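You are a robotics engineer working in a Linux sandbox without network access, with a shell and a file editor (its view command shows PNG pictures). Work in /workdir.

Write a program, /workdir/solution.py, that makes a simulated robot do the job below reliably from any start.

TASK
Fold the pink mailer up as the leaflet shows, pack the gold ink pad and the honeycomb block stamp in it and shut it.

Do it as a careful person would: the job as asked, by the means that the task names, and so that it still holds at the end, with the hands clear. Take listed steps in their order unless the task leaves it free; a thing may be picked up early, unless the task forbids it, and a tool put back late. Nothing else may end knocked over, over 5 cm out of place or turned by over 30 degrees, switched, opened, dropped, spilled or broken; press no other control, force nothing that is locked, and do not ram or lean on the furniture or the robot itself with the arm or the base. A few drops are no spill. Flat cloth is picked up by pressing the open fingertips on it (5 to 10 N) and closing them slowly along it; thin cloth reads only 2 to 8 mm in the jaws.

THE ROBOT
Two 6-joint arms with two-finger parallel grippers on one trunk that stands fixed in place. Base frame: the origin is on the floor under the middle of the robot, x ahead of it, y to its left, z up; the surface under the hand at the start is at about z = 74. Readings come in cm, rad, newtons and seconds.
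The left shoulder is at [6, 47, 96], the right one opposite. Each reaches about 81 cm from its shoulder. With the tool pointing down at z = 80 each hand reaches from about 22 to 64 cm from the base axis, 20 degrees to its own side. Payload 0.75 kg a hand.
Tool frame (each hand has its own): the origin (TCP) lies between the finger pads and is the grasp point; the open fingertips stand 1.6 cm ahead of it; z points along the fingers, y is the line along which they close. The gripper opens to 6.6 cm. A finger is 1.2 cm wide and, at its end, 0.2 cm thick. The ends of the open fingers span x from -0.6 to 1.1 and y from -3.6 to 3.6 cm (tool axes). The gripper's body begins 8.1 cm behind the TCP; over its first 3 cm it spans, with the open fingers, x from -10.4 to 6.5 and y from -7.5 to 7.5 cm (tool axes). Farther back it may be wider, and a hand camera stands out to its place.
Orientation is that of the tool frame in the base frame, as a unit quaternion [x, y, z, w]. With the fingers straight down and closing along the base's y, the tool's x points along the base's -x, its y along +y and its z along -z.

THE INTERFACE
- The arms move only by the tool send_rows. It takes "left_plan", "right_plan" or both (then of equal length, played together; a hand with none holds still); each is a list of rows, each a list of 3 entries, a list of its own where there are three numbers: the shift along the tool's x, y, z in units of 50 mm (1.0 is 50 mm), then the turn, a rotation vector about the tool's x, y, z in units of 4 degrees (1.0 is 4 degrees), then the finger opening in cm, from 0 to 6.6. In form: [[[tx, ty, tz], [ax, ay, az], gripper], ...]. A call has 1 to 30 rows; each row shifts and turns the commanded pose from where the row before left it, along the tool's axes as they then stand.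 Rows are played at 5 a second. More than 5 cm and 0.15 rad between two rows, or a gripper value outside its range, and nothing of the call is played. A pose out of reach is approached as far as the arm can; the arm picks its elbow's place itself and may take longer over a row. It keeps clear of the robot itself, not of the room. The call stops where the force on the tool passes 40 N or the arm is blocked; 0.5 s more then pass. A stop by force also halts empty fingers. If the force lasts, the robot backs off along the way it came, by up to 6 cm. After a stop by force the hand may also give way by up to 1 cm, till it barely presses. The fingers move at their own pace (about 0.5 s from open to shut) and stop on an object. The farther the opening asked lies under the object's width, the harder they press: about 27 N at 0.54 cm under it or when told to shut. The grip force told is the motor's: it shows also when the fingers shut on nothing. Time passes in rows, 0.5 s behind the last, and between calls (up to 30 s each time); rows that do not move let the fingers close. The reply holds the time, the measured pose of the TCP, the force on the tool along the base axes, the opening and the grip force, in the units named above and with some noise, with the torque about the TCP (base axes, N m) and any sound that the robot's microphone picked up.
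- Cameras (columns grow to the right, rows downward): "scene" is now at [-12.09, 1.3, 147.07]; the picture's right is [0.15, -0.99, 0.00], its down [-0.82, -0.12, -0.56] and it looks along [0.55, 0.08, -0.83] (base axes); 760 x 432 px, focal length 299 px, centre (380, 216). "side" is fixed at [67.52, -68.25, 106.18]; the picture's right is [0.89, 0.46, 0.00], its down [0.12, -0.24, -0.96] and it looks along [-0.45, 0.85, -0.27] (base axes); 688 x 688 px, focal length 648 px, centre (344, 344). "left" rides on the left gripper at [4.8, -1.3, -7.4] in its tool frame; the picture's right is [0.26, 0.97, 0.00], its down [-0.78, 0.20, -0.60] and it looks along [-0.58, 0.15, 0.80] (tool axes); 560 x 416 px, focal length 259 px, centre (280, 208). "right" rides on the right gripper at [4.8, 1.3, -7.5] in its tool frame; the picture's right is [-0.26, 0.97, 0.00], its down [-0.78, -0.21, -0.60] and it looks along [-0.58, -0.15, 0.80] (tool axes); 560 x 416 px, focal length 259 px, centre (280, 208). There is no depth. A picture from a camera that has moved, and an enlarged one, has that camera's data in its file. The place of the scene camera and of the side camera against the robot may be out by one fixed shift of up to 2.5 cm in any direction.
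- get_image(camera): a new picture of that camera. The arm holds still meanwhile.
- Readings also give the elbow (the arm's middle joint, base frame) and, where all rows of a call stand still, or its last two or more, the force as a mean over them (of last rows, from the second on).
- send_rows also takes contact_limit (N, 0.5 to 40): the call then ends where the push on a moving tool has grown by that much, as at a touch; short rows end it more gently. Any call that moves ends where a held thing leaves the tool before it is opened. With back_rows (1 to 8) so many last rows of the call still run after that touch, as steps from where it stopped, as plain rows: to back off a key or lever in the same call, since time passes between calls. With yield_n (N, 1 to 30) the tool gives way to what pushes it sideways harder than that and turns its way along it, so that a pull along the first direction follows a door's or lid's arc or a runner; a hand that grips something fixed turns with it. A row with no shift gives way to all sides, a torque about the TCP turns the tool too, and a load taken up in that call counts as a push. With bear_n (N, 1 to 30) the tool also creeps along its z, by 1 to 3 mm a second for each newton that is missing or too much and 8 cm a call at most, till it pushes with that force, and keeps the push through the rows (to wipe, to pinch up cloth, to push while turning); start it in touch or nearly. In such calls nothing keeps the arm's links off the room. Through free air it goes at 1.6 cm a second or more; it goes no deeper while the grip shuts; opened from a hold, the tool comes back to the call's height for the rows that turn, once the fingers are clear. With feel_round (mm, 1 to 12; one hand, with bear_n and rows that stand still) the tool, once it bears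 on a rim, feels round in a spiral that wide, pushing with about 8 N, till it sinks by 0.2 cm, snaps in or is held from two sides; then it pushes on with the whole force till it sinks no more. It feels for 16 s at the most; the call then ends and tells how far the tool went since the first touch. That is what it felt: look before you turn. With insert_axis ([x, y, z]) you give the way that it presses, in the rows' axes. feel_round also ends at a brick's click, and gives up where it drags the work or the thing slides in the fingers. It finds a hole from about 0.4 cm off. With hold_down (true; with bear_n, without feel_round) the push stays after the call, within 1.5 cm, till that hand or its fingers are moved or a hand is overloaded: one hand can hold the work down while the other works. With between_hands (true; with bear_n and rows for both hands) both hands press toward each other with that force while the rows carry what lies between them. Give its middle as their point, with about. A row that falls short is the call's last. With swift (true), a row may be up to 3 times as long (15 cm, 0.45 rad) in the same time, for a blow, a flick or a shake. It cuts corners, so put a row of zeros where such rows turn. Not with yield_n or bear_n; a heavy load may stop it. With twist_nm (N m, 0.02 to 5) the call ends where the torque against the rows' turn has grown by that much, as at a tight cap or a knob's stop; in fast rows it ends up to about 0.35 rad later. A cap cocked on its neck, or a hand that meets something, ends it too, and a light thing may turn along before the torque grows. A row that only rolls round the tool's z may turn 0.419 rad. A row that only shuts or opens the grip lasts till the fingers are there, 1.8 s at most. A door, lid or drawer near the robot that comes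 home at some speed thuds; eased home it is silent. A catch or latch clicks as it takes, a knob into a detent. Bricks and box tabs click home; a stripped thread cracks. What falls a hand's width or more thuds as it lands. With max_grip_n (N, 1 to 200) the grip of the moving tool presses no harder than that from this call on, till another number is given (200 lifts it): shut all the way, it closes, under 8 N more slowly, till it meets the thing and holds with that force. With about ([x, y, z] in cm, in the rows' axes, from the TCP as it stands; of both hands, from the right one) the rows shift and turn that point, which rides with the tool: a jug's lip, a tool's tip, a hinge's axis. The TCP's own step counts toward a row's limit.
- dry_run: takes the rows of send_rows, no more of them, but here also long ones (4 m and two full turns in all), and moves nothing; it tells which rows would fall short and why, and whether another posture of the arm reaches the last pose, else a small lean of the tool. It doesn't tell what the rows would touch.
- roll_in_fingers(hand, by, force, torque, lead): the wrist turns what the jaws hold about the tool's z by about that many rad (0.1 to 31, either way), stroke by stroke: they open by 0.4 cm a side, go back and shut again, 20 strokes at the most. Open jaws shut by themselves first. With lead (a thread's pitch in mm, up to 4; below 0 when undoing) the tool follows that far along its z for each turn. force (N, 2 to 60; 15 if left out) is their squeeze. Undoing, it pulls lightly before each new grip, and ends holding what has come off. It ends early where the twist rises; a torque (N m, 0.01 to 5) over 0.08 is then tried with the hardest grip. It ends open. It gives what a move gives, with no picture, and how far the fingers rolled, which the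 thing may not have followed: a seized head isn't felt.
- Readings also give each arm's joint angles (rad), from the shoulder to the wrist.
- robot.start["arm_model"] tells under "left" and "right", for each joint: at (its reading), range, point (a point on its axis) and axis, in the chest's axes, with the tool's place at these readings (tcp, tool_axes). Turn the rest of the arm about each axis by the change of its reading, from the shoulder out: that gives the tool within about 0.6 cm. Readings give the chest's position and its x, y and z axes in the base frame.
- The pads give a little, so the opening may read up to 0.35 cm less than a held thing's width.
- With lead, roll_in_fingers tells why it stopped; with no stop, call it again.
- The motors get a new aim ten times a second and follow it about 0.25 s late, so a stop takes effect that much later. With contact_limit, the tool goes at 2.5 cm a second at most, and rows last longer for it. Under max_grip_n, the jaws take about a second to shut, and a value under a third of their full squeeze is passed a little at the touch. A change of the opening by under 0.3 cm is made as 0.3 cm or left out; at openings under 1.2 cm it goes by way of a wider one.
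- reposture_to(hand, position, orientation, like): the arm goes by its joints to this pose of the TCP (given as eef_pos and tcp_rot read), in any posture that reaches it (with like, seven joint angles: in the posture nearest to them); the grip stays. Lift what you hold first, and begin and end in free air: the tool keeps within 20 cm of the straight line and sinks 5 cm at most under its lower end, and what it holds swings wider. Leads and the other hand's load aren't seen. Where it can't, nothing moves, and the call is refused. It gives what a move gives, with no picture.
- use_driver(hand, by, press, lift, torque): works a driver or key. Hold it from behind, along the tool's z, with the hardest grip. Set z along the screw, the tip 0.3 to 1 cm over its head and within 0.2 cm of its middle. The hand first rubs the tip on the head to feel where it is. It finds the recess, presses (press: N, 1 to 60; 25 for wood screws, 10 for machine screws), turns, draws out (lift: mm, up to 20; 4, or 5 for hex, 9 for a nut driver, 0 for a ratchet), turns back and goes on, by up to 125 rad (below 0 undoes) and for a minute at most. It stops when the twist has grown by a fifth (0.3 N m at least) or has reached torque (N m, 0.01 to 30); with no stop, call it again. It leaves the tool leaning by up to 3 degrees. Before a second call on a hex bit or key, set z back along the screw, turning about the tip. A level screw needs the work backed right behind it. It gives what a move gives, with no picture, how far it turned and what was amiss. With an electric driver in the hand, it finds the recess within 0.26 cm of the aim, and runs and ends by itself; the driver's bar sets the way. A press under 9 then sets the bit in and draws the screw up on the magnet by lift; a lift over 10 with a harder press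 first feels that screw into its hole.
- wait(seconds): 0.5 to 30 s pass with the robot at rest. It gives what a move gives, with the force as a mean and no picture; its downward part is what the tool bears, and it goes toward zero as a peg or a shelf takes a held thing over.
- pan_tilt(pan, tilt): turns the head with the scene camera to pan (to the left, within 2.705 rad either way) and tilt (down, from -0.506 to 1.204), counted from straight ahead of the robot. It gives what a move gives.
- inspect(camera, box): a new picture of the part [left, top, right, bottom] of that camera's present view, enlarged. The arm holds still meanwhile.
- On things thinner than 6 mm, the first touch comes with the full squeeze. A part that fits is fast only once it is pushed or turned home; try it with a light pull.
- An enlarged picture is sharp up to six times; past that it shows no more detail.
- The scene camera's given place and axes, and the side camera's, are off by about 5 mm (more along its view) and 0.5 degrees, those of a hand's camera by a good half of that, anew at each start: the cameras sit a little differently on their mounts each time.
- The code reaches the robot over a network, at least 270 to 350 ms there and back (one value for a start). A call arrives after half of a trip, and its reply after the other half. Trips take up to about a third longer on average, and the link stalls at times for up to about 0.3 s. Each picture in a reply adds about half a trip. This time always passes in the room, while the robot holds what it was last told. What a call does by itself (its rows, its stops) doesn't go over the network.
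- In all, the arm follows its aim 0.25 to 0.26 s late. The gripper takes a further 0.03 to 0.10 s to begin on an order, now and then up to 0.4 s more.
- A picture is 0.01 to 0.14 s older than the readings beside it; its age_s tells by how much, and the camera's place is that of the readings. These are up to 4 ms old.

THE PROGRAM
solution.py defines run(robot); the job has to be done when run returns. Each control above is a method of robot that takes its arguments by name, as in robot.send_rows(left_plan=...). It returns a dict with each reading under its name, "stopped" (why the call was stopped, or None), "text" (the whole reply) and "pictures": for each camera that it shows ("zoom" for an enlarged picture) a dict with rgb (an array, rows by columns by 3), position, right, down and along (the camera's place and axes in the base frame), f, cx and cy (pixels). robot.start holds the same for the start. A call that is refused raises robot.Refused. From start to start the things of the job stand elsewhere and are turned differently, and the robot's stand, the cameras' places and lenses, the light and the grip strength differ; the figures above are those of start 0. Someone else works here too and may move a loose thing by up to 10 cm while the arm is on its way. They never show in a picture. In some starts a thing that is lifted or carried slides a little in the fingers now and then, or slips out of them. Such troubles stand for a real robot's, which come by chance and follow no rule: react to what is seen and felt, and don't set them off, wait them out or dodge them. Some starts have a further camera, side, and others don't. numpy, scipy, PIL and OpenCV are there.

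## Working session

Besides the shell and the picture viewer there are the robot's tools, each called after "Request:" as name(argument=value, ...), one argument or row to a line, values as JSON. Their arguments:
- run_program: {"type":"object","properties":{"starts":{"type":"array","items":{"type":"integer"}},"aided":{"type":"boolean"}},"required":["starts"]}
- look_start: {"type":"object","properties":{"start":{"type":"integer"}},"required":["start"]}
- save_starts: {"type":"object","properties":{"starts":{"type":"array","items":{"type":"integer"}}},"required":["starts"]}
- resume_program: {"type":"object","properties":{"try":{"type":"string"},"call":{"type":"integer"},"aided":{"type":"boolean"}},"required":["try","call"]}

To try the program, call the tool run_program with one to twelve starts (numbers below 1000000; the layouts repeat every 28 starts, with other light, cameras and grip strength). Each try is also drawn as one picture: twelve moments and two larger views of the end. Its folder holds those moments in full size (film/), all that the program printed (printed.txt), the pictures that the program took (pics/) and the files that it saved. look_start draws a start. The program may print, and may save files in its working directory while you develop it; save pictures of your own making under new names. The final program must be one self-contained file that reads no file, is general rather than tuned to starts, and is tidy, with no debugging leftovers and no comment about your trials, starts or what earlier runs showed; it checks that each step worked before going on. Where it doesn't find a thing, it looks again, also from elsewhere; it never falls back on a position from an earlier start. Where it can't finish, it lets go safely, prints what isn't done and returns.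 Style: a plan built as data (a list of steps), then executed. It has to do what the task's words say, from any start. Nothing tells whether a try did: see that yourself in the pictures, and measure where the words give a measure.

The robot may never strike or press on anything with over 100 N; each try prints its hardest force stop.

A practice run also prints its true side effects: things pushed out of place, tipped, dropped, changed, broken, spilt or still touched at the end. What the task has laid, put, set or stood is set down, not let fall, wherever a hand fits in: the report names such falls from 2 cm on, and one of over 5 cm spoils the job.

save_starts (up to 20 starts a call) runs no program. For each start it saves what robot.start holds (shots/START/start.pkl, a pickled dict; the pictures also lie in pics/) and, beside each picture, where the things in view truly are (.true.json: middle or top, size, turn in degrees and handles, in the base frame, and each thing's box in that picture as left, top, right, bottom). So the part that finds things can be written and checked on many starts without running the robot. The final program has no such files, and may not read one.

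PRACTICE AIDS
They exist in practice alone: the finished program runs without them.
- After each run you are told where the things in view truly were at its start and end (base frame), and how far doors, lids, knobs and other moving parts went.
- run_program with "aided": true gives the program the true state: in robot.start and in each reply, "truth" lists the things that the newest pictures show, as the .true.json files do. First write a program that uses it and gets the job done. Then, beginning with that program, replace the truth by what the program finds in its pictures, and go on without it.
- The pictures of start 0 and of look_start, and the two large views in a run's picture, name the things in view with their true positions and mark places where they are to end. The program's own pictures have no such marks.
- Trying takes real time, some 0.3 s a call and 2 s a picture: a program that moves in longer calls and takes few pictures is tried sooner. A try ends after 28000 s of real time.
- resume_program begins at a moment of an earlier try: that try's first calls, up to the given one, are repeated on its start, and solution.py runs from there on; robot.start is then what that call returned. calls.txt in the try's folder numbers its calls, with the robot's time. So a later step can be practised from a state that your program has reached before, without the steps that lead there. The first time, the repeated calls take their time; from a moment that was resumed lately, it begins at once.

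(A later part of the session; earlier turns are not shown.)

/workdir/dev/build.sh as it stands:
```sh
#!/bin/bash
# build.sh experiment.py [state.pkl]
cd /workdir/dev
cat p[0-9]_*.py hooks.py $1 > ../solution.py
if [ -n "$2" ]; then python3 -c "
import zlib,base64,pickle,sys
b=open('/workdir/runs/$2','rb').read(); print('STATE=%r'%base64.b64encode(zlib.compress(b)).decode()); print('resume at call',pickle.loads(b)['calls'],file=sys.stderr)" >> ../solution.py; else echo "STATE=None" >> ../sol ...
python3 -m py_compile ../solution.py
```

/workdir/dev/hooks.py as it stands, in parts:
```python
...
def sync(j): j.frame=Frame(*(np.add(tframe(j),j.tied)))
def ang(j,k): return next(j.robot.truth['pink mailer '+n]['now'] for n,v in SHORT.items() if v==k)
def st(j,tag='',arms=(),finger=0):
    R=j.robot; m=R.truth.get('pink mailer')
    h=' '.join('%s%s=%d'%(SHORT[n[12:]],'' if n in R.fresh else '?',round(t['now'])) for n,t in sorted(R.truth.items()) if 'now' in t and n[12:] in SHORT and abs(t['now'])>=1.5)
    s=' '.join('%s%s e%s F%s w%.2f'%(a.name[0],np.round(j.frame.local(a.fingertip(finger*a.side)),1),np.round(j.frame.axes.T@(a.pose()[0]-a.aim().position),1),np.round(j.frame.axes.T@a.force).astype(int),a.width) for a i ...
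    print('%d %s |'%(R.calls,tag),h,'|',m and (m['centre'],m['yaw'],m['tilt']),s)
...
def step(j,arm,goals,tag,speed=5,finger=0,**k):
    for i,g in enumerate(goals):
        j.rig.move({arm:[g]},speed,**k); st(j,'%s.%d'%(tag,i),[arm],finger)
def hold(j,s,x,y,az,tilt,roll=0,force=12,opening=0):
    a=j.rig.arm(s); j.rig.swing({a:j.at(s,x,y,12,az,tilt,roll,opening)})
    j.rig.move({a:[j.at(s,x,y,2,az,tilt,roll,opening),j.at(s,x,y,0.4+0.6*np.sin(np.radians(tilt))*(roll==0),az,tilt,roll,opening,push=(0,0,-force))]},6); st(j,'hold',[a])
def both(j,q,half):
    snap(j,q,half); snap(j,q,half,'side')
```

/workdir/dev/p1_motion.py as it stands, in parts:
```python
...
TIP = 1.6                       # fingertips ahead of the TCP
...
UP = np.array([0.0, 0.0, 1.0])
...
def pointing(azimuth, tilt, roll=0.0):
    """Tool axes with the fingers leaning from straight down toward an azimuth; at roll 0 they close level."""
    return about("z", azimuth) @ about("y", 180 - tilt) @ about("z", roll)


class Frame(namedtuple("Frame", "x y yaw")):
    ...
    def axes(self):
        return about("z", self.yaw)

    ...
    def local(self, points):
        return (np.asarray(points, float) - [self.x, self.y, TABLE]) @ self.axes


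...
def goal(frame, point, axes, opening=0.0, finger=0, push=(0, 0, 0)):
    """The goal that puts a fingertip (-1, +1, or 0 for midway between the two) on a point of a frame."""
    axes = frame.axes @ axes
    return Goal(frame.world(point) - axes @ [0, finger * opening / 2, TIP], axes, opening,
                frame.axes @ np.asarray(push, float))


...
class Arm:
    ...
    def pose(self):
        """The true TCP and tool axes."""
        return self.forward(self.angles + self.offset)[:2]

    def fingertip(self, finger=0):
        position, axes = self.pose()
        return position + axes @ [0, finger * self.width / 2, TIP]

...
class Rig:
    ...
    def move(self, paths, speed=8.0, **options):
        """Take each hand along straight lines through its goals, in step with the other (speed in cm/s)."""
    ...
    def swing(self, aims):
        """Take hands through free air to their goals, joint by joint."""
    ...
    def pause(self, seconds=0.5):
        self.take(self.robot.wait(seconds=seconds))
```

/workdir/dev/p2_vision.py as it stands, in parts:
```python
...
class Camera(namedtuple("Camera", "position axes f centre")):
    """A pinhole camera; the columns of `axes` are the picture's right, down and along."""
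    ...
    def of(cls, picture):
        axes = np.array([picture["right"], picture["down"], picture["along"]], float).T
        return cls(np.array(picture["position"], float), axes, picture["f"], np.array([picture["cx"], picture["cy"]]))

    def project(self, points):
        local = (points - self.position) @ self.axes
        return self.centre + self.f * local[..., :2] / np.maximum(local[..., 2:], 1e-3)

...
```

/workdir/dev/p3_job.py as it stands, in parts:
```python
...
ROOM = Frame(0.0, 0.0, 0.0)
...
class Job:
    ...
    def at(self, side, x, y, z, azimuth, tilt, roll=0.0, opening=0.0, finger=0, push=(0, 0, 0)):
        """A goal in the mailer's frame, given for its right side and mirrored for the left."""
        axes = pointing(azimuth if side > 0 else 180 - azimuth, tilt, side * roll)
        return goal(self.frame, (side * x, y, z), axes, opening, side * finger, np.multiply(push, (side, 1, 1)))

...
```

Request:
resume_program(
  try="009_start3",
  call=69,
  aided=true,
)

```text
start 3: the program ran to its end; ended at 186 s after 23 calls; force stops 0; side effects: parcel is still touched; picture: runs/012_start3/film.png
truly, at the start (base frame, cm): pink mailer middle [29.5, 0.7, 74.1], turned -120.0 degrees; gold ink pad middle [39.5, 32.0, 74.9], turned 152.0 degrees; pink mailer inside top [29.8, 0.5, 74.3], turned -120.0 degrees; honeycomb block stamp middle [36.8, -35.5, 74.9], turned -96.0 degrees; pink mailer right lid wing middle [39.8, -17.2, 74.1], turned to 0.0 degrees (shut 90.0, open 0.0); pink mailer right back ear middle [31.4, -13.8, 74.1], turned to 0.0 degrees (shut 90.0, open 0.0); pink mailer lid middle [44.9, -8.1, 74.1], turned to -0.0 degrees (shut 90.0, open 0.0); pink mailer left front ear middle [27.6, 15.2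, 74.1], turned to -0.0 degrees (shut 90.0, open 0.0); pink mailer left outer wall middle [35.6, 11.5, 74.1], turned to -0.0 degrees (shut 90.0, open 0.0); pink mailer left wall top middle [37.3, 14.4, 74.1], turned to 0.0 degrees (shut 90.0, open 0.0); pink mailer back wall middle [37.3, -3.7, 74.1], turned to -0.0 degrees (shut 90.0, open 0.0); pink mailer left inner wall middle [39.0, 17.3, 74.1], turned to 0.0 degrees (shut 90.0, open 0.0); pink mailer tuck flap middle [52.2, -12.3, 74.1], turned to -0.0 degrees (shut 90.0, open 0.0); pink mailer right outer wall middle [23.3, -10.1, 74.1], turned to -0.0 degrees (shut 90.0, open 0.0); pink mailer right wall top middle [21.7, -13.0, 74.1], turned to 0.0 degrees (shut 90.0, open 0.0); pink mailer right inner wall middle [20.0, -15.9, 74.1], turned to 0.0 degrees (shut 90.0, open 0.0)
truly, at the end (base frame, cm): pink mailer middle [26.9, 0.8, 74.1], turned -95.0 degrees; gold ink pad middle [39.5, 32.0, 74.9], turned 152.0 degrees; pink mailer inside top [27.3, 0.8, 74.3], turned -95.0 degrees; honeycomb block stamp middle [36.8, -35.5, 74.9], turned -96.0 degrees; pink mailer right back ear middle [34.7, -11.5, 74.2], turned to 0.3 degrees (shut 90.0, open 0.0); pink mailer left outer wall middle [28.0, 13.2, 74.1], turned to 0.0 degrees (shut 90.0, open 0.0); pink mailer back wall middle [35.8, 0.0, 74.1], turned to 0.0 degrees (shut 90.0, open 0.0); pink mailer left wall top middle [28.3, 16.5, 74.2], turned to -0.0 degrees (shut 90.0, open 0.0); pink mailer left front ear middle [19.2, 13.2, 74.2], turned to 0.0 degrees (shut 90.0, open 0.0); pink mailer right lid wing middle [43.7, -11.2, 74.2], turned to 0.1 degrees (shut 90.0, open 0.0); pink mailer front wall middle [18.0, 1.6, 74.2], turned to 0.0 degrees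 (shut 90.0, open 0.0); pink mailer right outer wall middle [25.8, -11.5, 74.2], turned to 0.2 degrees (shut 90.0, open 0.0); pink mailer left back ear middle [36.7, 11.6, 74.2], turned to 0.1 degrees (shut 90.0, open 0.0); pink mailer lid middle [44.6, -0.8, 74.2], turned to 0.0 degrees (shut 90.0, open 0.0); pink mailer right wall top middle [25.5, -14.9, 74.2], turned to -0.0 degrees (shut 90.0, open 0.0); pink mailer left inner wall middle [28.6, 19.9, 74.2], turned to -0.0 degrees (shut 90.0, open 0.0)
truly, parts that move: pink mailer right lid wing turns from 90 (shut) to 0 (open) degrees: 0 at the start, 0 to 0.1 on the way, 0.1 at the end; pink mailer right back ear turns from 90 (shut) to 0 (open) degrees: 0 at the start, 0 to 0.3 on the way, 0.3 at the end; pink mailer lid turns from 90 (shut) to 0 (open) degrees: -0 at the start, -0 to -0 on the way, 0 at the end; pink mailer left front ear turns from 90 (shut) to 0 (open) degrees: -0 at the start, -0 to -0 on the way, 0 at the end; pink mailer left outer wall turns from 90 (shut) to 0 (open) degrees: -0 at the start, -0 to -0 on the way, 0 at the end; pink mailer left wall top turns from 90 (shut) to 0 (open) degrees: 0 at the start, 0 to 0 on the way, -0 at the end; pink mailer back wall turns from 90 (shut) to 0 (open) degrees: -0 at the start, -0 to -0 on the way, 0 at the end; pink mailer left inner wall turns from 90 (shut) to 0 (open) degrees: 0 at the start, 0 to 0 on the way, -0 at the end
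71 hold |  | ([26.8, 0.9, 74.1], -96.0, 0) l[-4.8 -0.1  1. ] e[ 0.2 -0.1  0.2] F[-7 -6 21] w0.00
73 lift.0 |  | ([26.8, 0.8, 74.1], -96.0, 0) r[16.2  8.4  1.5] e[ 0.2 -0.2  0. ] F[ 3 -2  3] w3.00
74 lift.1 |  | ([26.8, 0.8, 74.1], -96.0, 0) r[16.1  8.4 -0. ] e[ 0.4 -0.2 -0. ] F[ 9 -6 15] w3.05
75 lift.2 |  | ([26.8, 0.8, 74.1], -96.0, 0) r[16.1  8.4 -0.1] e[ 1.9 -0.2 -0.1] F[ 26 -12  27] w3.24
76 lift.3 |  | ([26.8, 0.8, 74.1], -96.0, 0) r[16.1  8.4 -0.1] e[ 2.6 -0.1 -0.1] F[ 35 -15  33] w3.38
77 lift.4 |  | ([26.8, 0.8, 74.1], -96.0, 0) r[13.2  8.2  1.1] e[-0.  -0.4 -0.2] F[ 0  0 -4] w3.00
78 lift.5 |  | ([26.8, 0.8, 74.1], -96.0, 0) r[12.9  8.4  2. ] e[-0.  -0.2 -0.2] F[ 1  1 -5] w3.00
79 lift.6 |  | ([26.8, 0.8, 74.1], -96.0, 0) r[12.6  8.6  2.1] e[ 0.  -0.  -0.1] F[-7  4 -3] w3.00
80 lift.7 |  | ([26.8, 0.8, 74.1], -96.0, 0) r[12.1  8.6  1.6] e[0.1 0.  0.4] F[-1  0  3] w3.96
81 lift.8 |  | ([26.8, 0.8, 74.1], -96.0, 0) r[11.3  8.9  0.4] e[0.3 0.3 0.2] F[ 8 -4  8] w5.04
84 wedge.0 |  | ([26.9, 0.8, 74.1], -95.0, 0) r[10.6  9.2  0.4] e[0.5 0.6 0.3] F[ 9 -5 11] w5.02
85 wedge.1 |  | ([26.9, 0.8, 74.1], -95.0, 0) r[9.7 9.3 0.4] e[0.7 0.7 0.3] F[12 -5 11] w5.02
86 wedge.2 |  | ([26.9, 0.8, 74.1], -95.0, 0) r[8.8 9.5 0.3] e[0.7 0.9 0.2] F[12 -4 12] w5.04
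87 wedge.3 |  | ([26.9, 0.8, 74.1], -95.0, 0) r[7.9 9.8 0.3] e[0.8 1.2 0.2] F[11 -4 10] w5.02
90 up.0 |  | ([26.9, 0.8, 74.1], -95.0, 0) r[8.1 9.  1.1] e[ 0.5  0.4 -0.4] F[-5  3 -6] w5.04
```

```bash
cd /workdir/dev
cat > x2.py <<'E'
def experiment(j):
    R=j.rig.right; s=1; y=8.6
    hold(j,-1,5,0,170,45); sync(j)
    j.rig.swing({R:j.at(s,16,y,6,180,8,90,5,-1)})
    for tilt,o,gap,down,pre,v in [(8,5,.5,.2,1.2,.5),(8,5,.5,.4,1.2,.5),(8,5,1.0,.2,1.2,.5),(8,5,1.0,.4,1.2,1),(8,5,.5,.2,.8,1),(5,6.6,.5,.2,1.2,.5),(5,6.6,1.0,.3,1.2,1),(15,3,.5,.2,1.2,.5),(15,3,1.0,.3,1.2,.5),(25,3,.5,.2,1.2,.5),(8,5,.5,0,1.2,.5),(8,5,1.5,.3,1.2,.5)]:
        T=lambda x,z,push=(0,0,0): j.at(s,x,y,z,180,tilt,90,o,-1,push)
        P=lambda: np.round(j.frame.local(R.fingertip(-1)),2)[::2]
        F=lambda: np.round(j.frame.axes.T@R.force)[::2]
        j.rig.move({R:[T(14.4+gap+.5,2),T(14.4+gap,-down)]},4); a=P(),F()
        j.rig.move({R:[T(14.4-pre,-down)]},2); b=P(),F()
        j.rig.move({R:[T(14.4-pre,.9)]},v); c=P(),F()
        print((tilt,o,gap,down,pre,v),*a,*b,*c,ang(j,'Rbe'))
        j.rig.move({R:[T(15,.9),T(16,2)]},4); sync(j)
    st(j)
E
./build.sh x2.py 009_start3/st_flat.pkl
```

```text
resume at call 69
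```

Request:
resume_program(
  try="009_start3",
  call=69,
  aided=true,
)

```text
start 3: the program ran to its end; ended at 264 s after 51 calls; force stops 0; side effects: parcel is still touched; picture: runs/013_start3/film.png
truly, at the start (base frame, cm): pink mailer middle [29.5, 0.7, 74.1], turned -120.0 degrees; gold ink pad middle [39.5, 32.0, 74.9], turned 152.0 degrees; pink mailer inside top [29.8, 0.5, 74.3], turned -120.0 degrees; honeycomb block stamp middle [36.8, -35.5, 74.9], turned -96.0 degrees; pink mailer right lid wing middle [39.8, -17.2, 74.1], turned to 0.0 degrees (shut 90.0, open 0.0); pink mailer right back ear middle [31.4, -13.8, 74.1], turned to 0.0 degrees (shut 90.0, open 0.0); pink mailer lid middle [44.9, -8.1, 74.1], turned to -0.0 degrees (shut 90.0, open 0.0); pink mailer left front ear middle [27.6, 15.2, 74.1], turned to -0.0 degrees (shut 90.0, open 0.0); pink mailer left outer wall middle [35.6, 11.5, 74.1], turned to -0.0 degrees (shut 90.0, open 0.0); pink mailer left wall top middle [37.3, 14.4, 74.1], turned to 0.0 degrees (shut 90.0, open 0.0); pink mailer back wall middle [37.3, -3.7, 74.1], turned to -0.0 degrees (shut 90.0, open 0.0); pink mailer left inner wall middle [39.0, 17.3, 74.1], turned to 0.0 degrees (shut 90.0, open 0.0); pink mailer tuck flap middle [52.2, -12.3, 74.1], turned to -0.0 degrees (shut 90.0, open 0.0); pink mailer right outer wall middle [23.3, -10.1, 74.1], turned to -0.0 degrees (shut 90.0, open 0.0); pink mailer right wall top middle [21.7, -13.0, 74.1], turned to 0.0 degrees (shut 90.0, open 0.0); pink mailer right inner wall middle [20.0, -15.9, 74.1], turned to 0.0 degrees (shut 90.0, open 0.0)
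truly, at the end (base frame, cm): pink mailer middle [27.7, 0.9, 74.1], turned -90.0 degrees; gold ink pad middle [39.5, 32.0, 74.9], turned 152.0 degrees; pink mailer inside top [28.1, 0.9, 74.3], turned -90.0 degrees; honeycomb block stamp middle [36.8, -35.5, 74.9], turned -96.0 degrees; pink mailer right back ear middle [36.5, -10.8, 74.2], turned to 0.3 degrees (shut 90.0, open 0.0); pink mailer left outer wall middle [27.8, 13.3, 74.1], turned to 0.0 degrees (shut 90.0, open 0.0); pink mailer right wall top middle [27.7, -14.9, 74.2], turned to -0.0 degrees (shut 90.0, open 0.0); pink mailer right outer wall middle [27.7, -11.5, 74.2], turned to 0.1 degrees (shut 90.0, open 0.0); pink mailer left wall top middle [27.8, 16.6, 74.2], turned to -0.0 degrees (shut 90.0, open 0.0); pink mailer left front ear middle [19.0, 12.5, 74.2], turned to 0.0 degrees (shut 90.0, open 0.0); pink mailer right inner wall middle [27.6, -18.3, 74.2], turned to -0.0 degrees (shut 90.0, open 0.0); pink mailer front wall middle [18.8, 0.9, 74.2], turned to 0.0 degrees (shut 90.0, open 0.0); pink mailer left back ear middle [36.6, 12.4, 74.2], turned to 0.0 degrees (shut 90.0, open 0.0); pink mailer right lid wing middle [45.5, -9.7, 74.2], turned to 0.0 degrees (shut 90.0, open 0.0); pink mailer back wall middle [36.7, 0.8, 74.1], turned to 0.0 degrees (shut 90.0, open 0.0); pink mailer left inner wall middle [27.9, 20.0, 74.2], turned to -0.0 degrees (shut 90.0, open 0.0)
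truly, parts that move: pink mailer right lid wing turns from 90 (shut) to 0 (open) degrees: 0 at the start, 0 to 0 on the way, 0 at the end; pink mailer right back ear turns from 90 (shut) to 0 (open) degrees: 0 at the start, 0 to 6.1 on the way, 0.3 at the end; pink mailer lid turns from 90 (shut) to 0 (open) degrees: -0 at the start, -0 to -0 on the way, 0 at the end; pink mailer left front ear turns from 90 (shut) to 0 (open) degrees: -0 at the start, -0 to -0 on the way, 0 at the end; pink mailer left outer wall turns from 90 (shut) to 0 (open) degrees: -0 at the start, -0 to -0 on the way, 0 at the end; pink mailer left wall top turns from 90 (shut) to 0 (open) degrees: 0 at the start, 0 to 0 on the way, -0 at the end; pink mailer back wall turns from 90 (shut) to 0 (open) degrees: -0 at the start, -0 to -0 on the way, 0 at the end; pink mailer left inner wall turns from 90 (shut) to 0 (open) degrees: 0 at the start, 0 to 0 on the way, -0 at the end
71 hold |  | ([26.8, 0.9, 74.1], -96.0, 0) l[-4.8 -0.1  1. ] e[ 0.2 -0.1  0.2] F[-7 -6 21] w0.00
(8, 5, 0.5, 0.2, 1.2, 0.5) [14.86 -0.  ] [6. 4.] [14.4  -0.01] [17. 10.] [14.33  0.41] [ 2. -6.] 4.1
(8, 5, 0.5, 0.4, 1.2, 0.5) [14.7  -0.01] [9. 8.] [14.5  -0.01] [20. 17.] [14.26  0.36] [ 4. -6.] 4.6
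(8, 5, 1.0, 0.2, 1.2, 0.5) [15.3   0.11] [5. 2.] [14.36 -0.07] [14.  8.] [14.23  0.36] [ 3. -5.] 4.0
(8, 5, 1.0, 0.4, 1.2, 1) [15.29 -0.  ] [6. 4.] [14.33  0.01] [14.  9.] [14.32  0.45] [ 5. -5.] 5.3
(8, 5, 0.5, 0.2, 0.8, 1) [14.8   0.22] [5. 2.] [14.47 -0.1 ] [12.  7.] [14.33  0.56] [ 1. -5.] 6.1
(5, 6.6, 0.5, 0.2, 1.2, 0.5) [14.8   0.05] [5. 3.] [14.43 -0.06] [16. 10.] [14.31  0.37] [ 5. -7.] 4.8
(5, 6.6, 1.0, 0.3, 1.2, 1) [15.21  0.03] [6. 3.] [14.34 -0.02] [15.  9.] [14.22  0.36] [ 3. -5.] 4.0
(15, 3, 0.5, 0.2, 1.2, 0.5) [14.77  0.19] [4. 3.] [14.4  -0.04] [16. 10.] [14.24  0.38] [ 6. -6.] 3.8
(15, 3, 1.0, 0.3, 1.2, 0.5) [15.23  0.12] [5. 3.] [14.38 -0.01] [18. 12.] [14.24  0.32] [ 4. -6.] 3.4
(25, 3, 0.5, 0.2, 1.2, 0.5) [14.8   0.22] [4. 3.] [14.24  0.04] [17. 11.] [14.12  0.59] [ 3. -5.] 5.8
(8, 5, 0.5, 0, 1.2, 0.5) [14.7   0.36] [5. 2.] [13.53  0.27] [7. 4.] [13.25  0.7 ] [ 0. -5.] -0.0
(8, 5, 1.5, 0.3, 1.2, 0.5) [15.81 -0.05] [5. 5.] [14.4  -0.09] [15.  8.] [14.21  0.49] [ 4. -4.] 4.9
120  |  | ([27.7, 0.9, 74.1], -90.0, 0)
```

```bash
cd /workdir/dev
cat > x2.py <<'E'
def experiment(j):
    R=j.rig.right; s=1; y=8.6
    hold(j,-1,5,0,170,45); sync(j)
    T=lambda x,z,tilt=15,o=3,push=(0,0,0): j.at(s,x,y,z,180,tilt,90,o,-1,push)
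    j.rig.swing({R:T(16.5,8)})
    j.rig.move({R:[T(15.8,2),T(15.3,-.25)]},4); j.rig.move({R:[T(13.4,-.25)]},2); j.rig.move({R:[T(13.4,.9)]},1); st(j,'caught',[R],-1)
    step(j,R,[T(13.0,2.2),T(12.5,2.4,30),T(12,1.4,45,4),T(11,0.4,45,5)],'lift',3,-1)
    both(j,(10,8,2),12)
    step(j,R,[T(x,0.1,45,5) for x in (10,9,8,7)],'wedge',4,-1)
    both(j,(10,8,2),12)
    step(j,R,[T(7.5,1.5,45,5)],'up',4,-1)
    both(j,(10,8,2),12)
E
./build.sh x2.py 009_start3/st_flat.pkl
```

```text
resume at call 69
```

Request:
resume_program(
  try="009_start3",
  call=69,
  aided=true,
)

```text
start 3: the program ran to its end; ended at 185 s after 21 calls; force stops 0; side effects: parcel is still touched; picture: runs/014_start3/film.png
truly, at the start (base frame, cm): pink mailer middle [29.5, 0.7, 74.1], turned -120.0 degrees; gold ink pad middle [39.5, 32.0, 74.9], turned 152.0 degrees; pink mailer inside top [29.8, 0.5, 74.3], turned -120.0 degrees; honeycomb block stamp middle [36.8, -35.5, 74.9], turned -96.0 degrees; pink mailer right lid wing middle [39.8, -17.2, 74.1], turned to 0.0 degrees (shut 90.0, open 0.0); pink mailer right back ear middle [31.4, -13.8, 74.1], turned to 0.0 degrees (shut 90.0, open 0.0); pink mailer lid middle [44.9, -8.1, 74.1], turned to -0.0 degrees (shut 90.0, open 0.0); pink mailer left front ear middle [27.6, 15.2, 74.1], turned to -0.0 degrees (shut 90.0, open 0.0); pink mailer left outer wall middle [35.6, 11.5, 74.1], turned to -0.0 degrees (shut 90.0, open 0.0); pink mailer left wall top middle [37.3, 14.4, 74.1], turned to 0.0 degrees (shut 90.0, open 0.0); pink mailer back wall middle [37.3, -3.7, 74.1], turned to -0.0 degrees (shut 90.0, open 0.0); pink mailer left inner wall middle [39.0, 17.3, 74.1], turned to 0.0 degrees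 (shut 90.0, open 0.0); pink mailer tuck flap middle [52.2, -12.3, 74.1], turned to -0.0 degrees (shut 90.0, open 0.0); pink mailer right outer wall middle [23.3, -10.1, 74.1], turned to -0.0 degrees (shut 90.0, open 0.0); pink mailer right wall top middle [21.7, -13.0, 74.1], turned to 0.0 degrees (shut 90.0, open 0.0); pink mailer right inner wall middle [20.0, -15.9, 74.1], turned to 0.0 degrees (shut 90.0, open 0.0)
truly, at the end (base frame, cm): pink mailer middle [27.0, 0.8, 74.1], turned -94.0 degrees; gold ink pad middle [39.5, 32.0, 74.9], turned 152.0 degrees; pink mailer inside top [27.4, 0.8, 74.3], turned -94.0 degrees; honeycomb block stamp middle [36.8, -35.5, 74.9], turned -96.0 degrees; pink mailer right back ear middle [35.0, -11.4, 74.3], turned to 3.1 degrees (shut 90.0, open 0.0); pink mailer left outer wall middle [28.0, 13.2, 74.1], turned to 0.0 degrees (shut 90.0, open 0.0); pink mailer back wall middle [36.0, 0.1, 74.1], turned to 0.0 degrees (shut 90.0, open 0.0); pink mailer left wall top middle [28.3, 16.6, 74.2], turned to -0.0 degrees (shut 90.0, open 0.0); pink mailer left front ear middle [19.1, 13.1, 74.2], turned to 0.0 degrees (shut 90.0, open 0.0); pink mailer right outer wall middle [26.1, -11.5, 74.2], turned to 0.2 degrees (shut 90.0, open 0.0); pink mailer front wall middle [18.2, 1.5, 74.2], turned to 0.0 degrees (shut 90.0, open 0.0); pink mailer right lid wing middle [44.0, -11.0, 74.2], turned to 0.0 degrees (shut 90.0, open 0.0); pink mailer left back ear middle [36.7, 11.7, 74.2], turned to 0.0 degrees (shut 90.0, open 0.0); pink mailer right wall top middle [25.8, -14.9, 74.2], turned to 0.0 degrees (shut 90.0, open 0.0); pink mailer lid middle [44.7, -0.5, 74.2], turned to 0.0 degrees (shut 90.0, open 0.0); pink mailer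 left inner wall middle [28.5, 19.9, 74.2], turned to -0.0 degrees (shut 90.0, open 0.0)
truly, parts that move: pink mailer right lid wing turns from 90 (shut) to 0 (open) degrees: 0 at the start, 0 to 0 on the way, 0 at the end; pink mailer right back ear turns from 90 (shut) to 0 (open) degrees: 0 at the start, 0 to 19.6 on the way, 3.1 at the end; pink mailer lid turns from 90 (shut) to 0 (open) degrees: -0 at the start, -0 to -0 on the way, 0 at the end; pink mailer left front ear turns from 90 (shut) to 0 (open) degrees: -0 at the start, -0 to -0 on the way, 0 at the end; pink mailer left outer wall turns from 90 (shut) to 0 (open) degrees: -0 at the start, -0 to -0 on the way, 0 at the end; pink mailer left wall top turns from 90 (shut) to 0 (open) degrees: 0 at the start, 0 to 0 on the way, -0 at the end; pink mailer back wall turns from 90 (shut) to 0 (open) degrees: -0 at the start, -0 to -0 on the way, 0 at the end; pink mailer left inner wall turns from 90 (shut) to 0 (open) degrees: 0 at the start, 0 to 0 on the way, -0 at the end
71 hold |  | ([26.8, 0.9, 74.1], -96.0, 0) l[-4.8 -0.1  1. ] e[ 0.2 -0.1  0.2] F[-7 -6 21] w0.00
75 caught | Rbe=6 | ([26.9, 0.8, 74.1], -95.0, 0) r[14.4  8.9  0.6] e[ 0.9  0.4 -0.4] F[ 4  2 -6] w3.07
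76 lift.0 | Rbe=18 | ([26.9, 0.8, 74.1], -95.0, 0) r[14.1  8.9  1.6] e[ 1.   0.3 -0.6] F[ 6  1 -4] w3.07
77 lift.1 | Rbe=20 | ([27.0, 0.9, 74.1], -95.0, 0) r[13.9  9.3  1.8] e[ 1.3  0.7 -0.6] F[ 5  4 -2] w3.12
78 lift.2 | Rbe=4 | ([27.0, 0.9, 74.1], -94.0, 0) r[12.   8.6  1.8] e[-0.  -0.   0.4] F[-1  1  4] w4.06
79 lift.3 | Rbe=4 | ([27.0, 0.8, 74.1], -94.0, 0) r[11.1  8.9  0.7] e[0.  0.2 0.3] F[ 4 -3  3] w5.04
82 wedge.0 | Rbe=3 | ([27.0, 0.8, 74.1], -94.0, 0) r[10.1  9.   0.5] e[0.1 0.4 0.4] F[ 4 -3  3] w5.04
83 wedge.1 | Rbe=3 | ([27.0, 0.8, 74.1], -94.0, 0) r[9.2 8.9 0.4] e[0.1 0.3 0.3] F[ 6 -4  3] w5.04
84 wedge.2 | Rbe=3 | ([27.0, 0.8, 74.1], -94.0, 0) r[8.3 9.  0.4] e[0.3 0.4 0.3] F[ 6 -3  4] w5.04
85 wedge.3 | Rbe=3 | ([27.0, 0.8, 74.1], -94.0, 0) r[7.2 9.  0.4] e[0.1 0.3 0.3] F[ 4 -4  3] w5.04
88 up.0 | Rbe=3 | ([27.0, 0.8, 74.1], -94.0, 0) r[7.9 8.7 1. ] e[ 0.3  0.1 -0.5] F[-4  3 -6] w5.04
```

```bash
cd /workdir/dev; cat > x2.py <<'E'
def experiment(j):
    R=j.rig.right; s=1; y=8.6
    hold(j,-1,5,0,170,45); sync(j)
    T=lambda x,z,tilt=8,o=5,push=(0,0,0): j.at(s,x,y,z,180,tilt,90,o,-1,push)
    j.rig.swing({R:T(16.5,8)})
    j.rig.move({R:[T(15.8,2),T(15.3,-.25)]},4); j.rig.move({R:[T(13.4,-.25)]},2); j.rig.move({R:[T(13.4,.9)]},1); st(j,'caught',[R],-1)
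    step(j,R,[T(9+4.4*np.cos(a),.5+4.4*np.sin(a)) for a in np.radians([20,30,40,50,60])],'lift',3,-1)
    step(j,R,[T(16,4),T(16,.5,45),T(11,.3,45)],'back',6,-1)
    both(j,(10,8,2),12)
    step(j,R,[T(x,0.0,45,5) for x in (10,9,8,7)],'wedge',4,-1)
    both(j,(10,8,2),12)
    step(j,R,[T(7.5,1.5,45,5)],'up',4,-1)
    both(j,(10,8,2),12)
E
./build.sh x2.py 009_start3/st_flat.pkl
```

```text
resume at call 69
```

Request:
resume_program(
  try="009_start3",
  call=69,
  aided=true,
)

```text
start 3: the program ran to its end; ended at 191 s after 25 calls; force stops 0; side effects: parcel is still touched; parcel right back ear is still touched; picture: runs/015_start3/film.png
truly, at the start (base frame, cm): pink mailer middle [29.5, 0.7, 74.1], turned -120.0 degrees; gold ink pad middle [39.5, 32.0, 74.9], turned 152.0 degrees; pink mailer inside top [29.8, 0.5, 74.3], turned -120.0 degrees; honeycomb block stamp middle [36.8, -35.5, 74.9], turned -96.0 degrees; pink mailer right lid wing middle [39.8, -17.2, 74.1], turned to 0.0 degrees (shut 90.0, open 0.0); pink mailer right back ear middle [31.4, -13.8, 74.1], turned to 0.0 degrees (shut 90.0, open 0.0); pink mailer lid middle [44.9, -8.1, 74.1], turned to -0.0 degrees (shut 90.0, open 0.0); pink mailer left front ear middle [27.6, 15.2, 74.1], turned to -0.0 degrees (shut 90.0, open 0.0); pink mailer left outer wall middle [35.6, 11.5, 74.1], turned to -0.0 degrees (shut 90.0, open 0.0); pink mailer left wall top middle [37.3, 14.4, 74.1], turned to 0.0 degrees (shut 90.0, open 0.0); pink mailer back wall middle [37.3, -3.7, 74.1], turned to -0.0 degrees (shut 90.0, open 0.0); pink mailer left inner wall middle [39.0, 17.3, 74.1], turned to 0.0 degrees (shut 90.0, open 0.0); pink mailer tuck flap middle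 [52.2, -12.3, 74.1], turned to -0.0 degrees (shut 90.0, open 0.0); pink mailer right outer wall middle [23.3, -10.1, 74.1], turned to -0.0 degrees (shut 90.0, open 0.0); pink mailer right wall top middle [21.7, -13.0, 74.1], turned to 0.0 degrees (shut 90.0, open 0.0); pink mailer right inner wall middle [20.0, -15.9, 74.1], turned to 0.0 degrees (shut 90.0, open 0.0)
truly, at the end (base frame, cm): pink mailer middle [27.3, 0.9, 74.2], turned -93.0 degrees; gold ink pad middle [39.5, 32.0, 74.9], turned 152.0 degrees; pink mailer inside top [27.7, 0.9, 74.3], turned -93.0 degrees; honeycomb block stamp middle [36.8, -35.5, 74.9], turned -96.0 degrees; pink mailer right back ear middle [35.4, -10.3, 76.3], turned to 46.5 degrees (shut 90.0, open 0.0); pink mailer left outer wall middle [28.0, 13.3, 74.2], turned to 0.4 degrees (shut 90.0, open 0.0); pink mailer back wall middle [36.3, 0.4, 74.3], turned to 2.8 degrees (shut 90.0, open 0.0); pink mailer right lid wing middle [44.6, -10.5, 74.8], turned to 0.0 degrees (shut 90.0, open 0.0); pink mailer left wall top middle [28.1, 16.7, 74.2], turned to -0.0 degrees (shut 90.0, open 0.0); pink mailer right outer wall middle [26.7, -11.5, 74.3], turned to 0.1 degrees (shut 90.0, open 0.0); pink mailer left front ear middle [19.1, 13.0, 74.2], turned to 0.3 degrees (shut 90.0, open 0.0); pink mailer front wall middle [18.4, 1.4, 74.2], turned to 0.1 degrees (shut 90.0, open 0.0); pink mailer left back ear middle [36.7, 12.0, 74.3], turned to 0.1 degrees (shut 90.0, open 0.0); pink mailer right wall top middle [26.5, -14.9, 74.3], turned to 0.0 degrees (shut 90.0, open 0.0); pink mailer lid middle [45.0, 0.0, 74.8], turned to -0.1 degrees (shut 90.0, open 0.0); pink mailer left inner wall middle [28.3, 20.0, 74.2], turned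 to -0.0 degrees (shut 90.0, open 0.0)
truly, parts that move: pink mailer right lid wing turns from 90 (shut) to 0 (open) degrees: 0 at the start, 0 to 0 on the way, 0 at the end; pink mailer right back ear turns from 90 (shut) to 0 (open) degrees: 0 at the start, 0 to 49 on the way, 46.5 at the end; pink mailer lid turns from 90 (shut) to 0 (open) degrees: -0 at the start, -0.1 to -0 on the way, -0.1 at the end; pink mailer left front ear turns from 90 (shut) to 0 (open) degrees: -0 at the start, -0 to 0.3 on the way, 0.3 at the end; pink mailer left outer wall turns from 90 (shut) to 0 (open) degrees: -0 at the start, -0 to 0.4 on the way, 0.4 at the end; pink mailer left wall top turns from 90 (shut) to 0 (open) degrees: 0 at the start, 0 to 0 on the way, -0 at the end; pink mailer back wall turns from 90 (shut) to 0 (open) degrees: -0 at the start, -0 to 2.8 on the way, 2.8 at the end; pink mailer left inner wall turns from 90 (shut) to 0 (open) degrees: 0 at the start, 0 to 0 on the way, -0 at the end
71 hold |  | ([26.8, 0.9, 74.1], -96.0, 0) l[-4.8 -0.2  1.1] e[ 0.2 -0.2  0.2] F[-8 -5 23] w0.00
75 caught | Rbe=5 | ([26.9, 0.9, 74.1], -95.0, 0) r[14.4  9.   0.5] e[ 0.9  0.4 -0.5] F[ 3  1 -5] w5.06
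76 lift.0 | Rbe=16 | ([26.9, 0.9, 74.1], -95.0, 0) r[14.2  8.9  1.5] e[ 1.   0.4 -0.6] F[ 5 -1 -5] w5.06
77 lift.1 | Rbe=24 | ([26.9, 0.9, 74.1], -95.0, 0) r[13.9  9.   2.2] e[ 1.   0.4 -0.5] F[ 6  1 -4] w5.06
78 lift.2 | Rbe=33 | ([26.9, 0.9, 74.1], -95.0, 0) r[13.5  9.   3. ] e[ 1.   0.5 -0.4] F[ 7 -1 -2] w5.09
79 lift.3 | Rbe=40 | ([26.9, 0.9, 74.1], -95.0, 0) r[13.1  9.1  3.5] e[ 1.2  0.5 -0.4] F[ 7 -2  0] w5.09
80 lift.4 | Rbe=49 | ([26.9, 0.9, 74.1], -95.0, 0) r[12.5  9.   4.1] e[ 1.2  0.5 -0.2] F[10 -3  5] w5.09
81 back.0 | Rbe=21 | ([27.0, 0.9, 74.1], -95.0, 0) r[16.2  8.5  3.9] e[ 0.2 -0.1 -0.1] F[-6  3 -4] w4.99
82 back.1 | Rbe=21 | ([27.0, 0.9, 74.1], -95.0, 0) r[15.9  8.7  1. ] e[-0.1  0.1  0.5] F[-2  1  3] w4.99
83 back.2 | Rbe=31 | ([27.0, 0.8, 74.1], -95.0, 0) r[11.   9.   0.6] e[-0.1  0.4  0.3] F[ 4 -4  3] w4.99
86 wedge.0 | Rbe=35 | ([27.0, 0.8, 74.1], -95.0, 0) r[10.1  9.   0.4] e[0.  0.4 0.4] F[ 5 -3  3] w4.99
87 wedge.1 | Rbe=38 | ([27.0, 0.8, 74.1], -95.0, 0) r[9.3 9.  0.1] e[0.3 0.4 0.1] F[ 7 -3  3] w5.02
88 wedge.2 | Rbe=45 | ([27.0, 0.8, 74.1], -95.0, 0) r[9.  9.2 0.1] e[1.  0.7 0.1] F[16 -7 10] w5.04
89 wedge.3 | B=2 Rbe=47 | ([27.3, 0.9, 74.1], -93.0, 0) r[8.5 9.8 0.1] e[1.5 1.2 0.1] F[23 -8 16] w5.04
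92 up.0 | B=3 Rbe=46 | ([27.3, 0.9, 74.2], -93.0, 0) r[8.8 9.5 0.4] e[ 1.2  1.  -1.1] F[ -3   7 -11] w5.04
```

```bash
cd /workdir/dev; cat > x2.py <<'E'
def experiment(j):
    R=j.rig.right; s=1; y=8.6
    hold(j,-1,5,-1,170,45); sync(j)
    T=lambda x,z,tilt=8,o=5,y=8.6: j.at(s,x,y,z,180,tilt,90,o,-1)
    j.rig.swing({R:T(16.5,8)})
    j.rig.move({R:[T(15.8,2),T(15.3,-.25)]},4); j.rig.move({R:[T(13.4,-.25)]},2); j.rig.move({R:[T(13.4,.9)]},1); st(j,'caught',[R],-1)
    j.rig.move({R:[T(9+4.4*np.cos(a),.5+4.4*np.sin(a)) for a in np.radians([20,30,40,50])]},3); st(j,'lifted',[R],-1)
    j.rig.move({R:[T(16,4),T(16,.3,45,y=10),T(11,.2,45,y=10)]},6); j.rig.move({R:[T(8.3,0.1,45,y=10)]},3); st(j,'corner',[R],-1); sync(j)
    step(j,R,[T(8.2,4.3*np.sin(a)+.5,45,y=5.9+4.3*np.cos(a)) for a in np.radians([10,25,40,55,70])],'wall',3,-1)
    both(j,(5,8,6),18)
    step(j,R,[T(16,6,45,y=9)],'out',6,-1); sync(j)
    S=lambda x,a,r=4.2: j.at(s,x,5.9+r*np.cos(np.radians(a)),max(.8,r*np.sin(np.radians(a))),180,60,0)
    j.rig.swing({R:S(18,40)})
    step(j,R,[S(16,10),S(7.5,15)]+[S(7.5,a) for a in (40,65,90,110,130)],'sweep',5)
    both(j,(0,2,8),20)
    step(j,R,[S(7.5,145)],'sweep',5)
    both(j,(0,2,8),20)
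    step(j,R,[S(7.5,100),S(7.5,55),S(17,55)],'back',5)
    both(j,(0,2,8),20)
E
./build.sh x2.py 009_start3/st_flat.pkl
```

```text
resume at call 69
```

Request:
resume_program(
  try="009_start3",
  call=69,
  aided=true,
)

```text
start 3: the program ran to its end; ended at 212 s after 35 calls; force stops 0; side effects: parcel is still touched; picture: runs/016_start3/film.png
truly, at the start (base frame, cm): pink mailer middle [29.5, 0.7, 74.1], turned -120.0 degrees; gold ink pad middle [39.5, 32.0, 74.9], turned 152.0 degrees; pink mailer inside top [29.8, 0.5, 74.3], turned -120.0 degrees; honeycomb block stamp middle [36.8, -35.5, 74.9], turned -96.0 degrees; pink mailer right lid wing middle [39.8, -17.2, 74.1], turned to 0.0 degrees (shut 90.0, open 0.0); pink mailer right back ear middle [31.4, -13.8, 74.1], turned to 0.0 degrees (shut 90.0, open 0.0); pink mailer lid middle [44.9, -8.1, 74.1], turned to -0.0 degrees (shut 90.0, open 0.0); pink mailer left front ear middle [27.6, 15.2, 74.1], turned to -0.0 degrees (shut 90.0, open 0.0); pink mailer left outer wall middle [35.6, 11.5, 74.1], turned to -0.0 degrees (shut 90.0, open 0.0); pink mailer left wall top middle [37.3, 14.4, 74.1], turned to 0.0 degrees (shut 90.0, open 0.0); pink mailer back wall middle [37.3, -3.7, 74.1], turned to -0.0 degrees (shut 90.0, open 0.0); pink mailer left inner wall middle [39.0, 17.3, 74.1], turned to 0.0 degrees (shut 90.0, open 0.0); pink mailer tuck flap middle [52.2, -12.3, 74.1], turned to -0.0 degrees (shut 90.0, open 0.0); pink mailer right outer wall middle [23.3, -10.1, 74.1], turned to -0.0 degrees (shut 90.0, open 0.0); pink mailer right wall top middle [21.7, -13.0, 74.1], turned to 0.0 degrees (shut 90.0, open 0.0); pink mailer right inner wall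 middle [20.0, -15.9, 74.1], turned to 0.0 degrees (shut 90.0, open 0.0)
truly, at the end (base frame, cm): pink mailer middle [28.1, 0.9, 74.1], turned -88.0 degrees; gold ink pad middle [39.5, 32.0, 74.9], turned 152.0 degrees; pink mailer inside top [28.5, 0.9, 74.3], turned -88.0 degrees; honeycomb block stamp middle [36.8, -35.5, 74.9], turned -96.0 degrees; pink mailer right inner wall middle [28.7, -18.2, 74.2], turned to -0.3 degrees (shut 90.0, open 0.0); pink mailer left outer wall middle [27.7, 13.3, 74.2], turned to 0.0 degrees (shut 90.0, open 0.0); pink mailer right wall top middle [28.6, -14.9, 74.2], turned to -0.3 degrees (shut 90.0, open 0.0); pink mailer right outer wall middle [28.5, -11.5, 74.2], turned to 0.4 degrees (shut 90.0, open 0.0); pink mailer left front ear middle [18.9, 12.3, 74.2], turned to 1.0 degrees (shut 90.0, open 0.0); pink mailer front wall middle [19.2, 0.7, 74.2], turned to 0.2 degrees (shut 90.0, open 0.0); pink mailer left wall top middle [27.6, 16.7, 74.2], turned to -0.0 degrees (shut 90.0, open 0.0); pink mailer right back ear middle [37.2, -9.5, 76.1], turned to 48.1 degrees (shut 90.0, open 0.0); pink mailer left back ear middle [36.6, 12.8, 74.2], turned to 1.0 degrees (shut 90.0, open 0.0); pink mailer back wall middle [37.1, 1.2, 74.1], turned to -0.0 degrees (shut 90.0, open 0.0); pink mailer left inner wall middle [27.5, 20.0, 74.2], turned to -0.0 degrees (shut 90.0, open 0.0); pink mailer right front ear middle [19.6, -11.0, 74.2], turned to 0.2 degrees (shut 90.0, open 0.0)
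truly, parts that move: pink mailer right lid wing turns from 90 (shut) to 0 (open) degrees: 0 at the start, 0 to 0.2 on the way, 0.2 at the end; pink mailer right back ear turns from 90 (shut) to 0 (open) degrees: 0 at the start, 0 to 120.6 on the way, 48.1 at the end; pink mailer lid turns from 90 (shut) to 0 (open) degrees: -0 at the start, -0.4 to -0 on the way, -0.4 at the end; pink mailer left front ear turns from 90 (shut) to 0 (open) degrees: -0 at the start, -0 to 6.2 on the way, 1 at the end; pink mailer left outer wall turns from 90 (shut) to 0 (open) degrees: -0 at the start, -0 to 6.7 on the way, 0 at the end; pink mailer left wall top turns from 90 (shut) to 0 (open) degrees: 0 at the start, 0 to 0 on the way, -0 at the end; pink mailer back wall turns from 90 (shut) to 0 (open) degrees: -0 at the start, -0 to 12.5 on the way, -0 at the end; pink mailer left inner wall turns from 90 (shut) to 0 (open) degrees: 0 at the start, 0 to 0 on the way, -0 at the end
71 hold |  | ([26.8, 0.9, 74.1], -96.0, 0) l[-4.8 -1.2  1.1] e[ 0.2 -0.2  0.2] F[-9 -6 25] w0.00
75 caught | Rbe=6 | ([26.9, 0.8, 74.1], -95.0, 0) r[14.4  8.9  0.5] e[ 1.   0.4 -0.5] F[ 4  1 -5] w5.04
76 lifted | Rbe=10 | ([27.0, 0.8, 74.1], -95.0, 0) r[12.   8.6  3.7] e[ 0.1  0.  -0.2] F[ 1  1 -3] w4.99
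78 corner | Rbe=40 | ([27.1, 0.9, 74.1], -94.0, 0) r[ 9.  10.7  0.1] e[ 0.6  0.7 -0. ] F[13 -5  7] w5.04
79 wall.0 | B=6 Rbe=45 | ([27.3, 0.9, 74.2], -93.0, 0) r[ 9.  10.2  0.4] e[ 0.7  0.1 -0.8] F[ 2 -1 -7] w5.06
80 wall.1 | B=9 Lout=2 Rbe=45 | ([27.2, 0.8, 74.4], -94.0, 1) r[ 9.3 10.   1.1] e[ 1.   0.2 -1.2] F[ -4   6 -14] w5.06
81 wall.2 | B=10 Lbe=2 Lfe=3 Lout=4 Rbe=45 | ([27.1, 0.7, 74.7], -94.0, 3) r[9.5 9.7 2. ] e[ 1.2  0.6 -1.3] F[ -4   8 -14] w5.06
82 wall.3 | B=11 Lbe=4 Lfe=5 Lout=5 Rbe=45 | ([26.9, 0.6, 75.0], -96.0, 5) r[9.8 9.3 2.7] e[ 1.4  1.  -1.4] F[ -2   8 -14] w5.09
83 wall.4 | B=12 Lbe=5 Lfe=6 Lout=7 Rbe=50 | ([26.7, 0.5, 75.2], -97.0, 6) r[10.   8.9  3.2] e[ 1.7  1.5 -1.3] F[ -1  12 -12] w5.09
86 out.0 | Rbe=37 | ([26.7, 0.6, 74.1], -97.0, 0) r[16.1  8.8  6.1] e[ 0.1 -0.2  0.1] F[-4  4 -5] w4.99
88 sweep.0 | Rbe=37 | ([26.8, 0.6, 74.1], -97.0, 0) r[16.  10.3  1.3] e[-0.   0.3  0.5] F[ 3 -3  5] w0.00
89 sweep.1 | Rbe=121 | ([26.9, 0.6, 74.1], -96.0, 0) r[ 8.1 11.   1.2] e[0.6 1.  0.2] F[11 -4  8] w0.00
90 sweep.2 | Rbe=114 | ([27.0, 0.6, 74.1], -95.0, 0) r[7.8 9.6 2.4] e[ 0.3  0.5 -0.3] F[-1  3 -6] w0.00
91 sweep.3 | Rbe=110 | ([27.0, 0.6, 74.1], -95.0, 0) r[7.7 7.9 3.6] e[ 0.2  0.2 -0.2] F[-2  4 -6] w0.00
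92 sweep.4 | Rbe=95 | ([27.0, 0.6, 74.1], -95.0, 0) r[7.6 6.2 3.9] e[ 0.1  0.3 -0.2] F[-2  4 -6] w0.00
93 sweep.5 | Rbe=62 | ([27.0, 0.6, 74.1], -95.0, 0) r[7.6 4.6 3.9] e[ 0.1  0.1 -0. ] F[-4  4 -6] w0.00
94 sweep.6 | Rbe=62 | ([27.0, 0.6, 74.1], -95.0, 0) r[7.5 3.4 3.4] e[-0.   0.2  0.2] F[-1  2  4] w0.00
97 sweep.0 | Rbe=62 | ([27.0, 0.6, 74.1], -95.0, 0) r[7.4 2.7 2.6] e[-0.1  0.2  0.2] F[-2  2  4] w0.00
100 back.0 | Rbe=62 | ([27.0, 0.6, 74.1], -95.0, 0) r[7.5 5.2 3.9] e[-0.   0.  -0.2] F[ 0 -1 -6] w0.00
101 back.1 | Rbe=50 | ([28.1, 0.9, 74.1], -88.0, 0) r[7.3 7.8 3.4] e[-0.2 -0.4  0. ] F[ 6 -7  6] w0.00
102 back.2 | Rbe=48 | ([28.1, 0.9, 74.1], -88.0, 0) r[16.8  8.2  3.7] e[-0.1 -0.1  0.2] F[-2  3 -5] w0.00
```

```bash
cd /workdir/dev
cat > x3.py <<'E'
def experiment(j):
    R=j.rig.right; out=[]; print(np.degrees(R.limits).T)
    v=j.side_cam.axes[:,2]; az=np.degrees(np.arctan2(v[1],v[0]))
    for roll,o in ((0,0),(0,6.6),(90,6.6),(90,0)):
        ax=pointing(az,0,roll)
        j.rig.swing({R:goal(ROOM,(42,-22,20),ax,o)}); j.rig.pause(1.5)
        c=j.side_cam; p=R.pose()[0]+UP*9; u,w=c.project(p); hw=16*c.f/((p-c.position)@c.axes[:,2])
        pic=j.robot.inspect(camera='side',box=[max(0,int(u-hw)),max(0,int(w-hw)),min(688,int(u+hw)),min(688,int(w+hw))])['pictures']['zoom']
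        cam=Camera.of(pic); im=pic['rgb'].copy(); im=np.clip(255*(im/255.)**0.5,0,255).astype(np.uint8); P,A=R.pose(); tip=P+A[:,2]*TIP
        e=A[:,1] if roll==0 else A[:,0]
        for k in range(-12,13,2):
            a,b=cam.project(tip+e*k).astype(int),cam.project(tip+e*k-A[:,2]*24).astype(int); cv2.line(im,tuple(map(int,a)),tuple(map(int,b)),(255,255*(k%10!=0),0),1)
            cv2.putText(im,str(k),(int(a[0])-8,int(a[1])+16),0,.45,(255,0,0))
        for k in range(0,25,2):
            a,b=cam.project(tip-e*12-A[:,2]*k).astype(int),cam.project(tip+e*12-A[:,2]*k).astype(int); cv2.line(im,tuple(map(int,a)),tuple(map(int,b)),(255,255*(k%10!=0),0),1)
        out.append(im)
    cv2.imwrite('grip.png',np.vstack([np.hstack([cv2.resize(i,(600,600)) for i in out[k:k+2]]) for k in (0,2)])[...,::-1])
E
./build.sh x3.py 009_start3/st_flat.pkl
```

```text
resume at call 69
```

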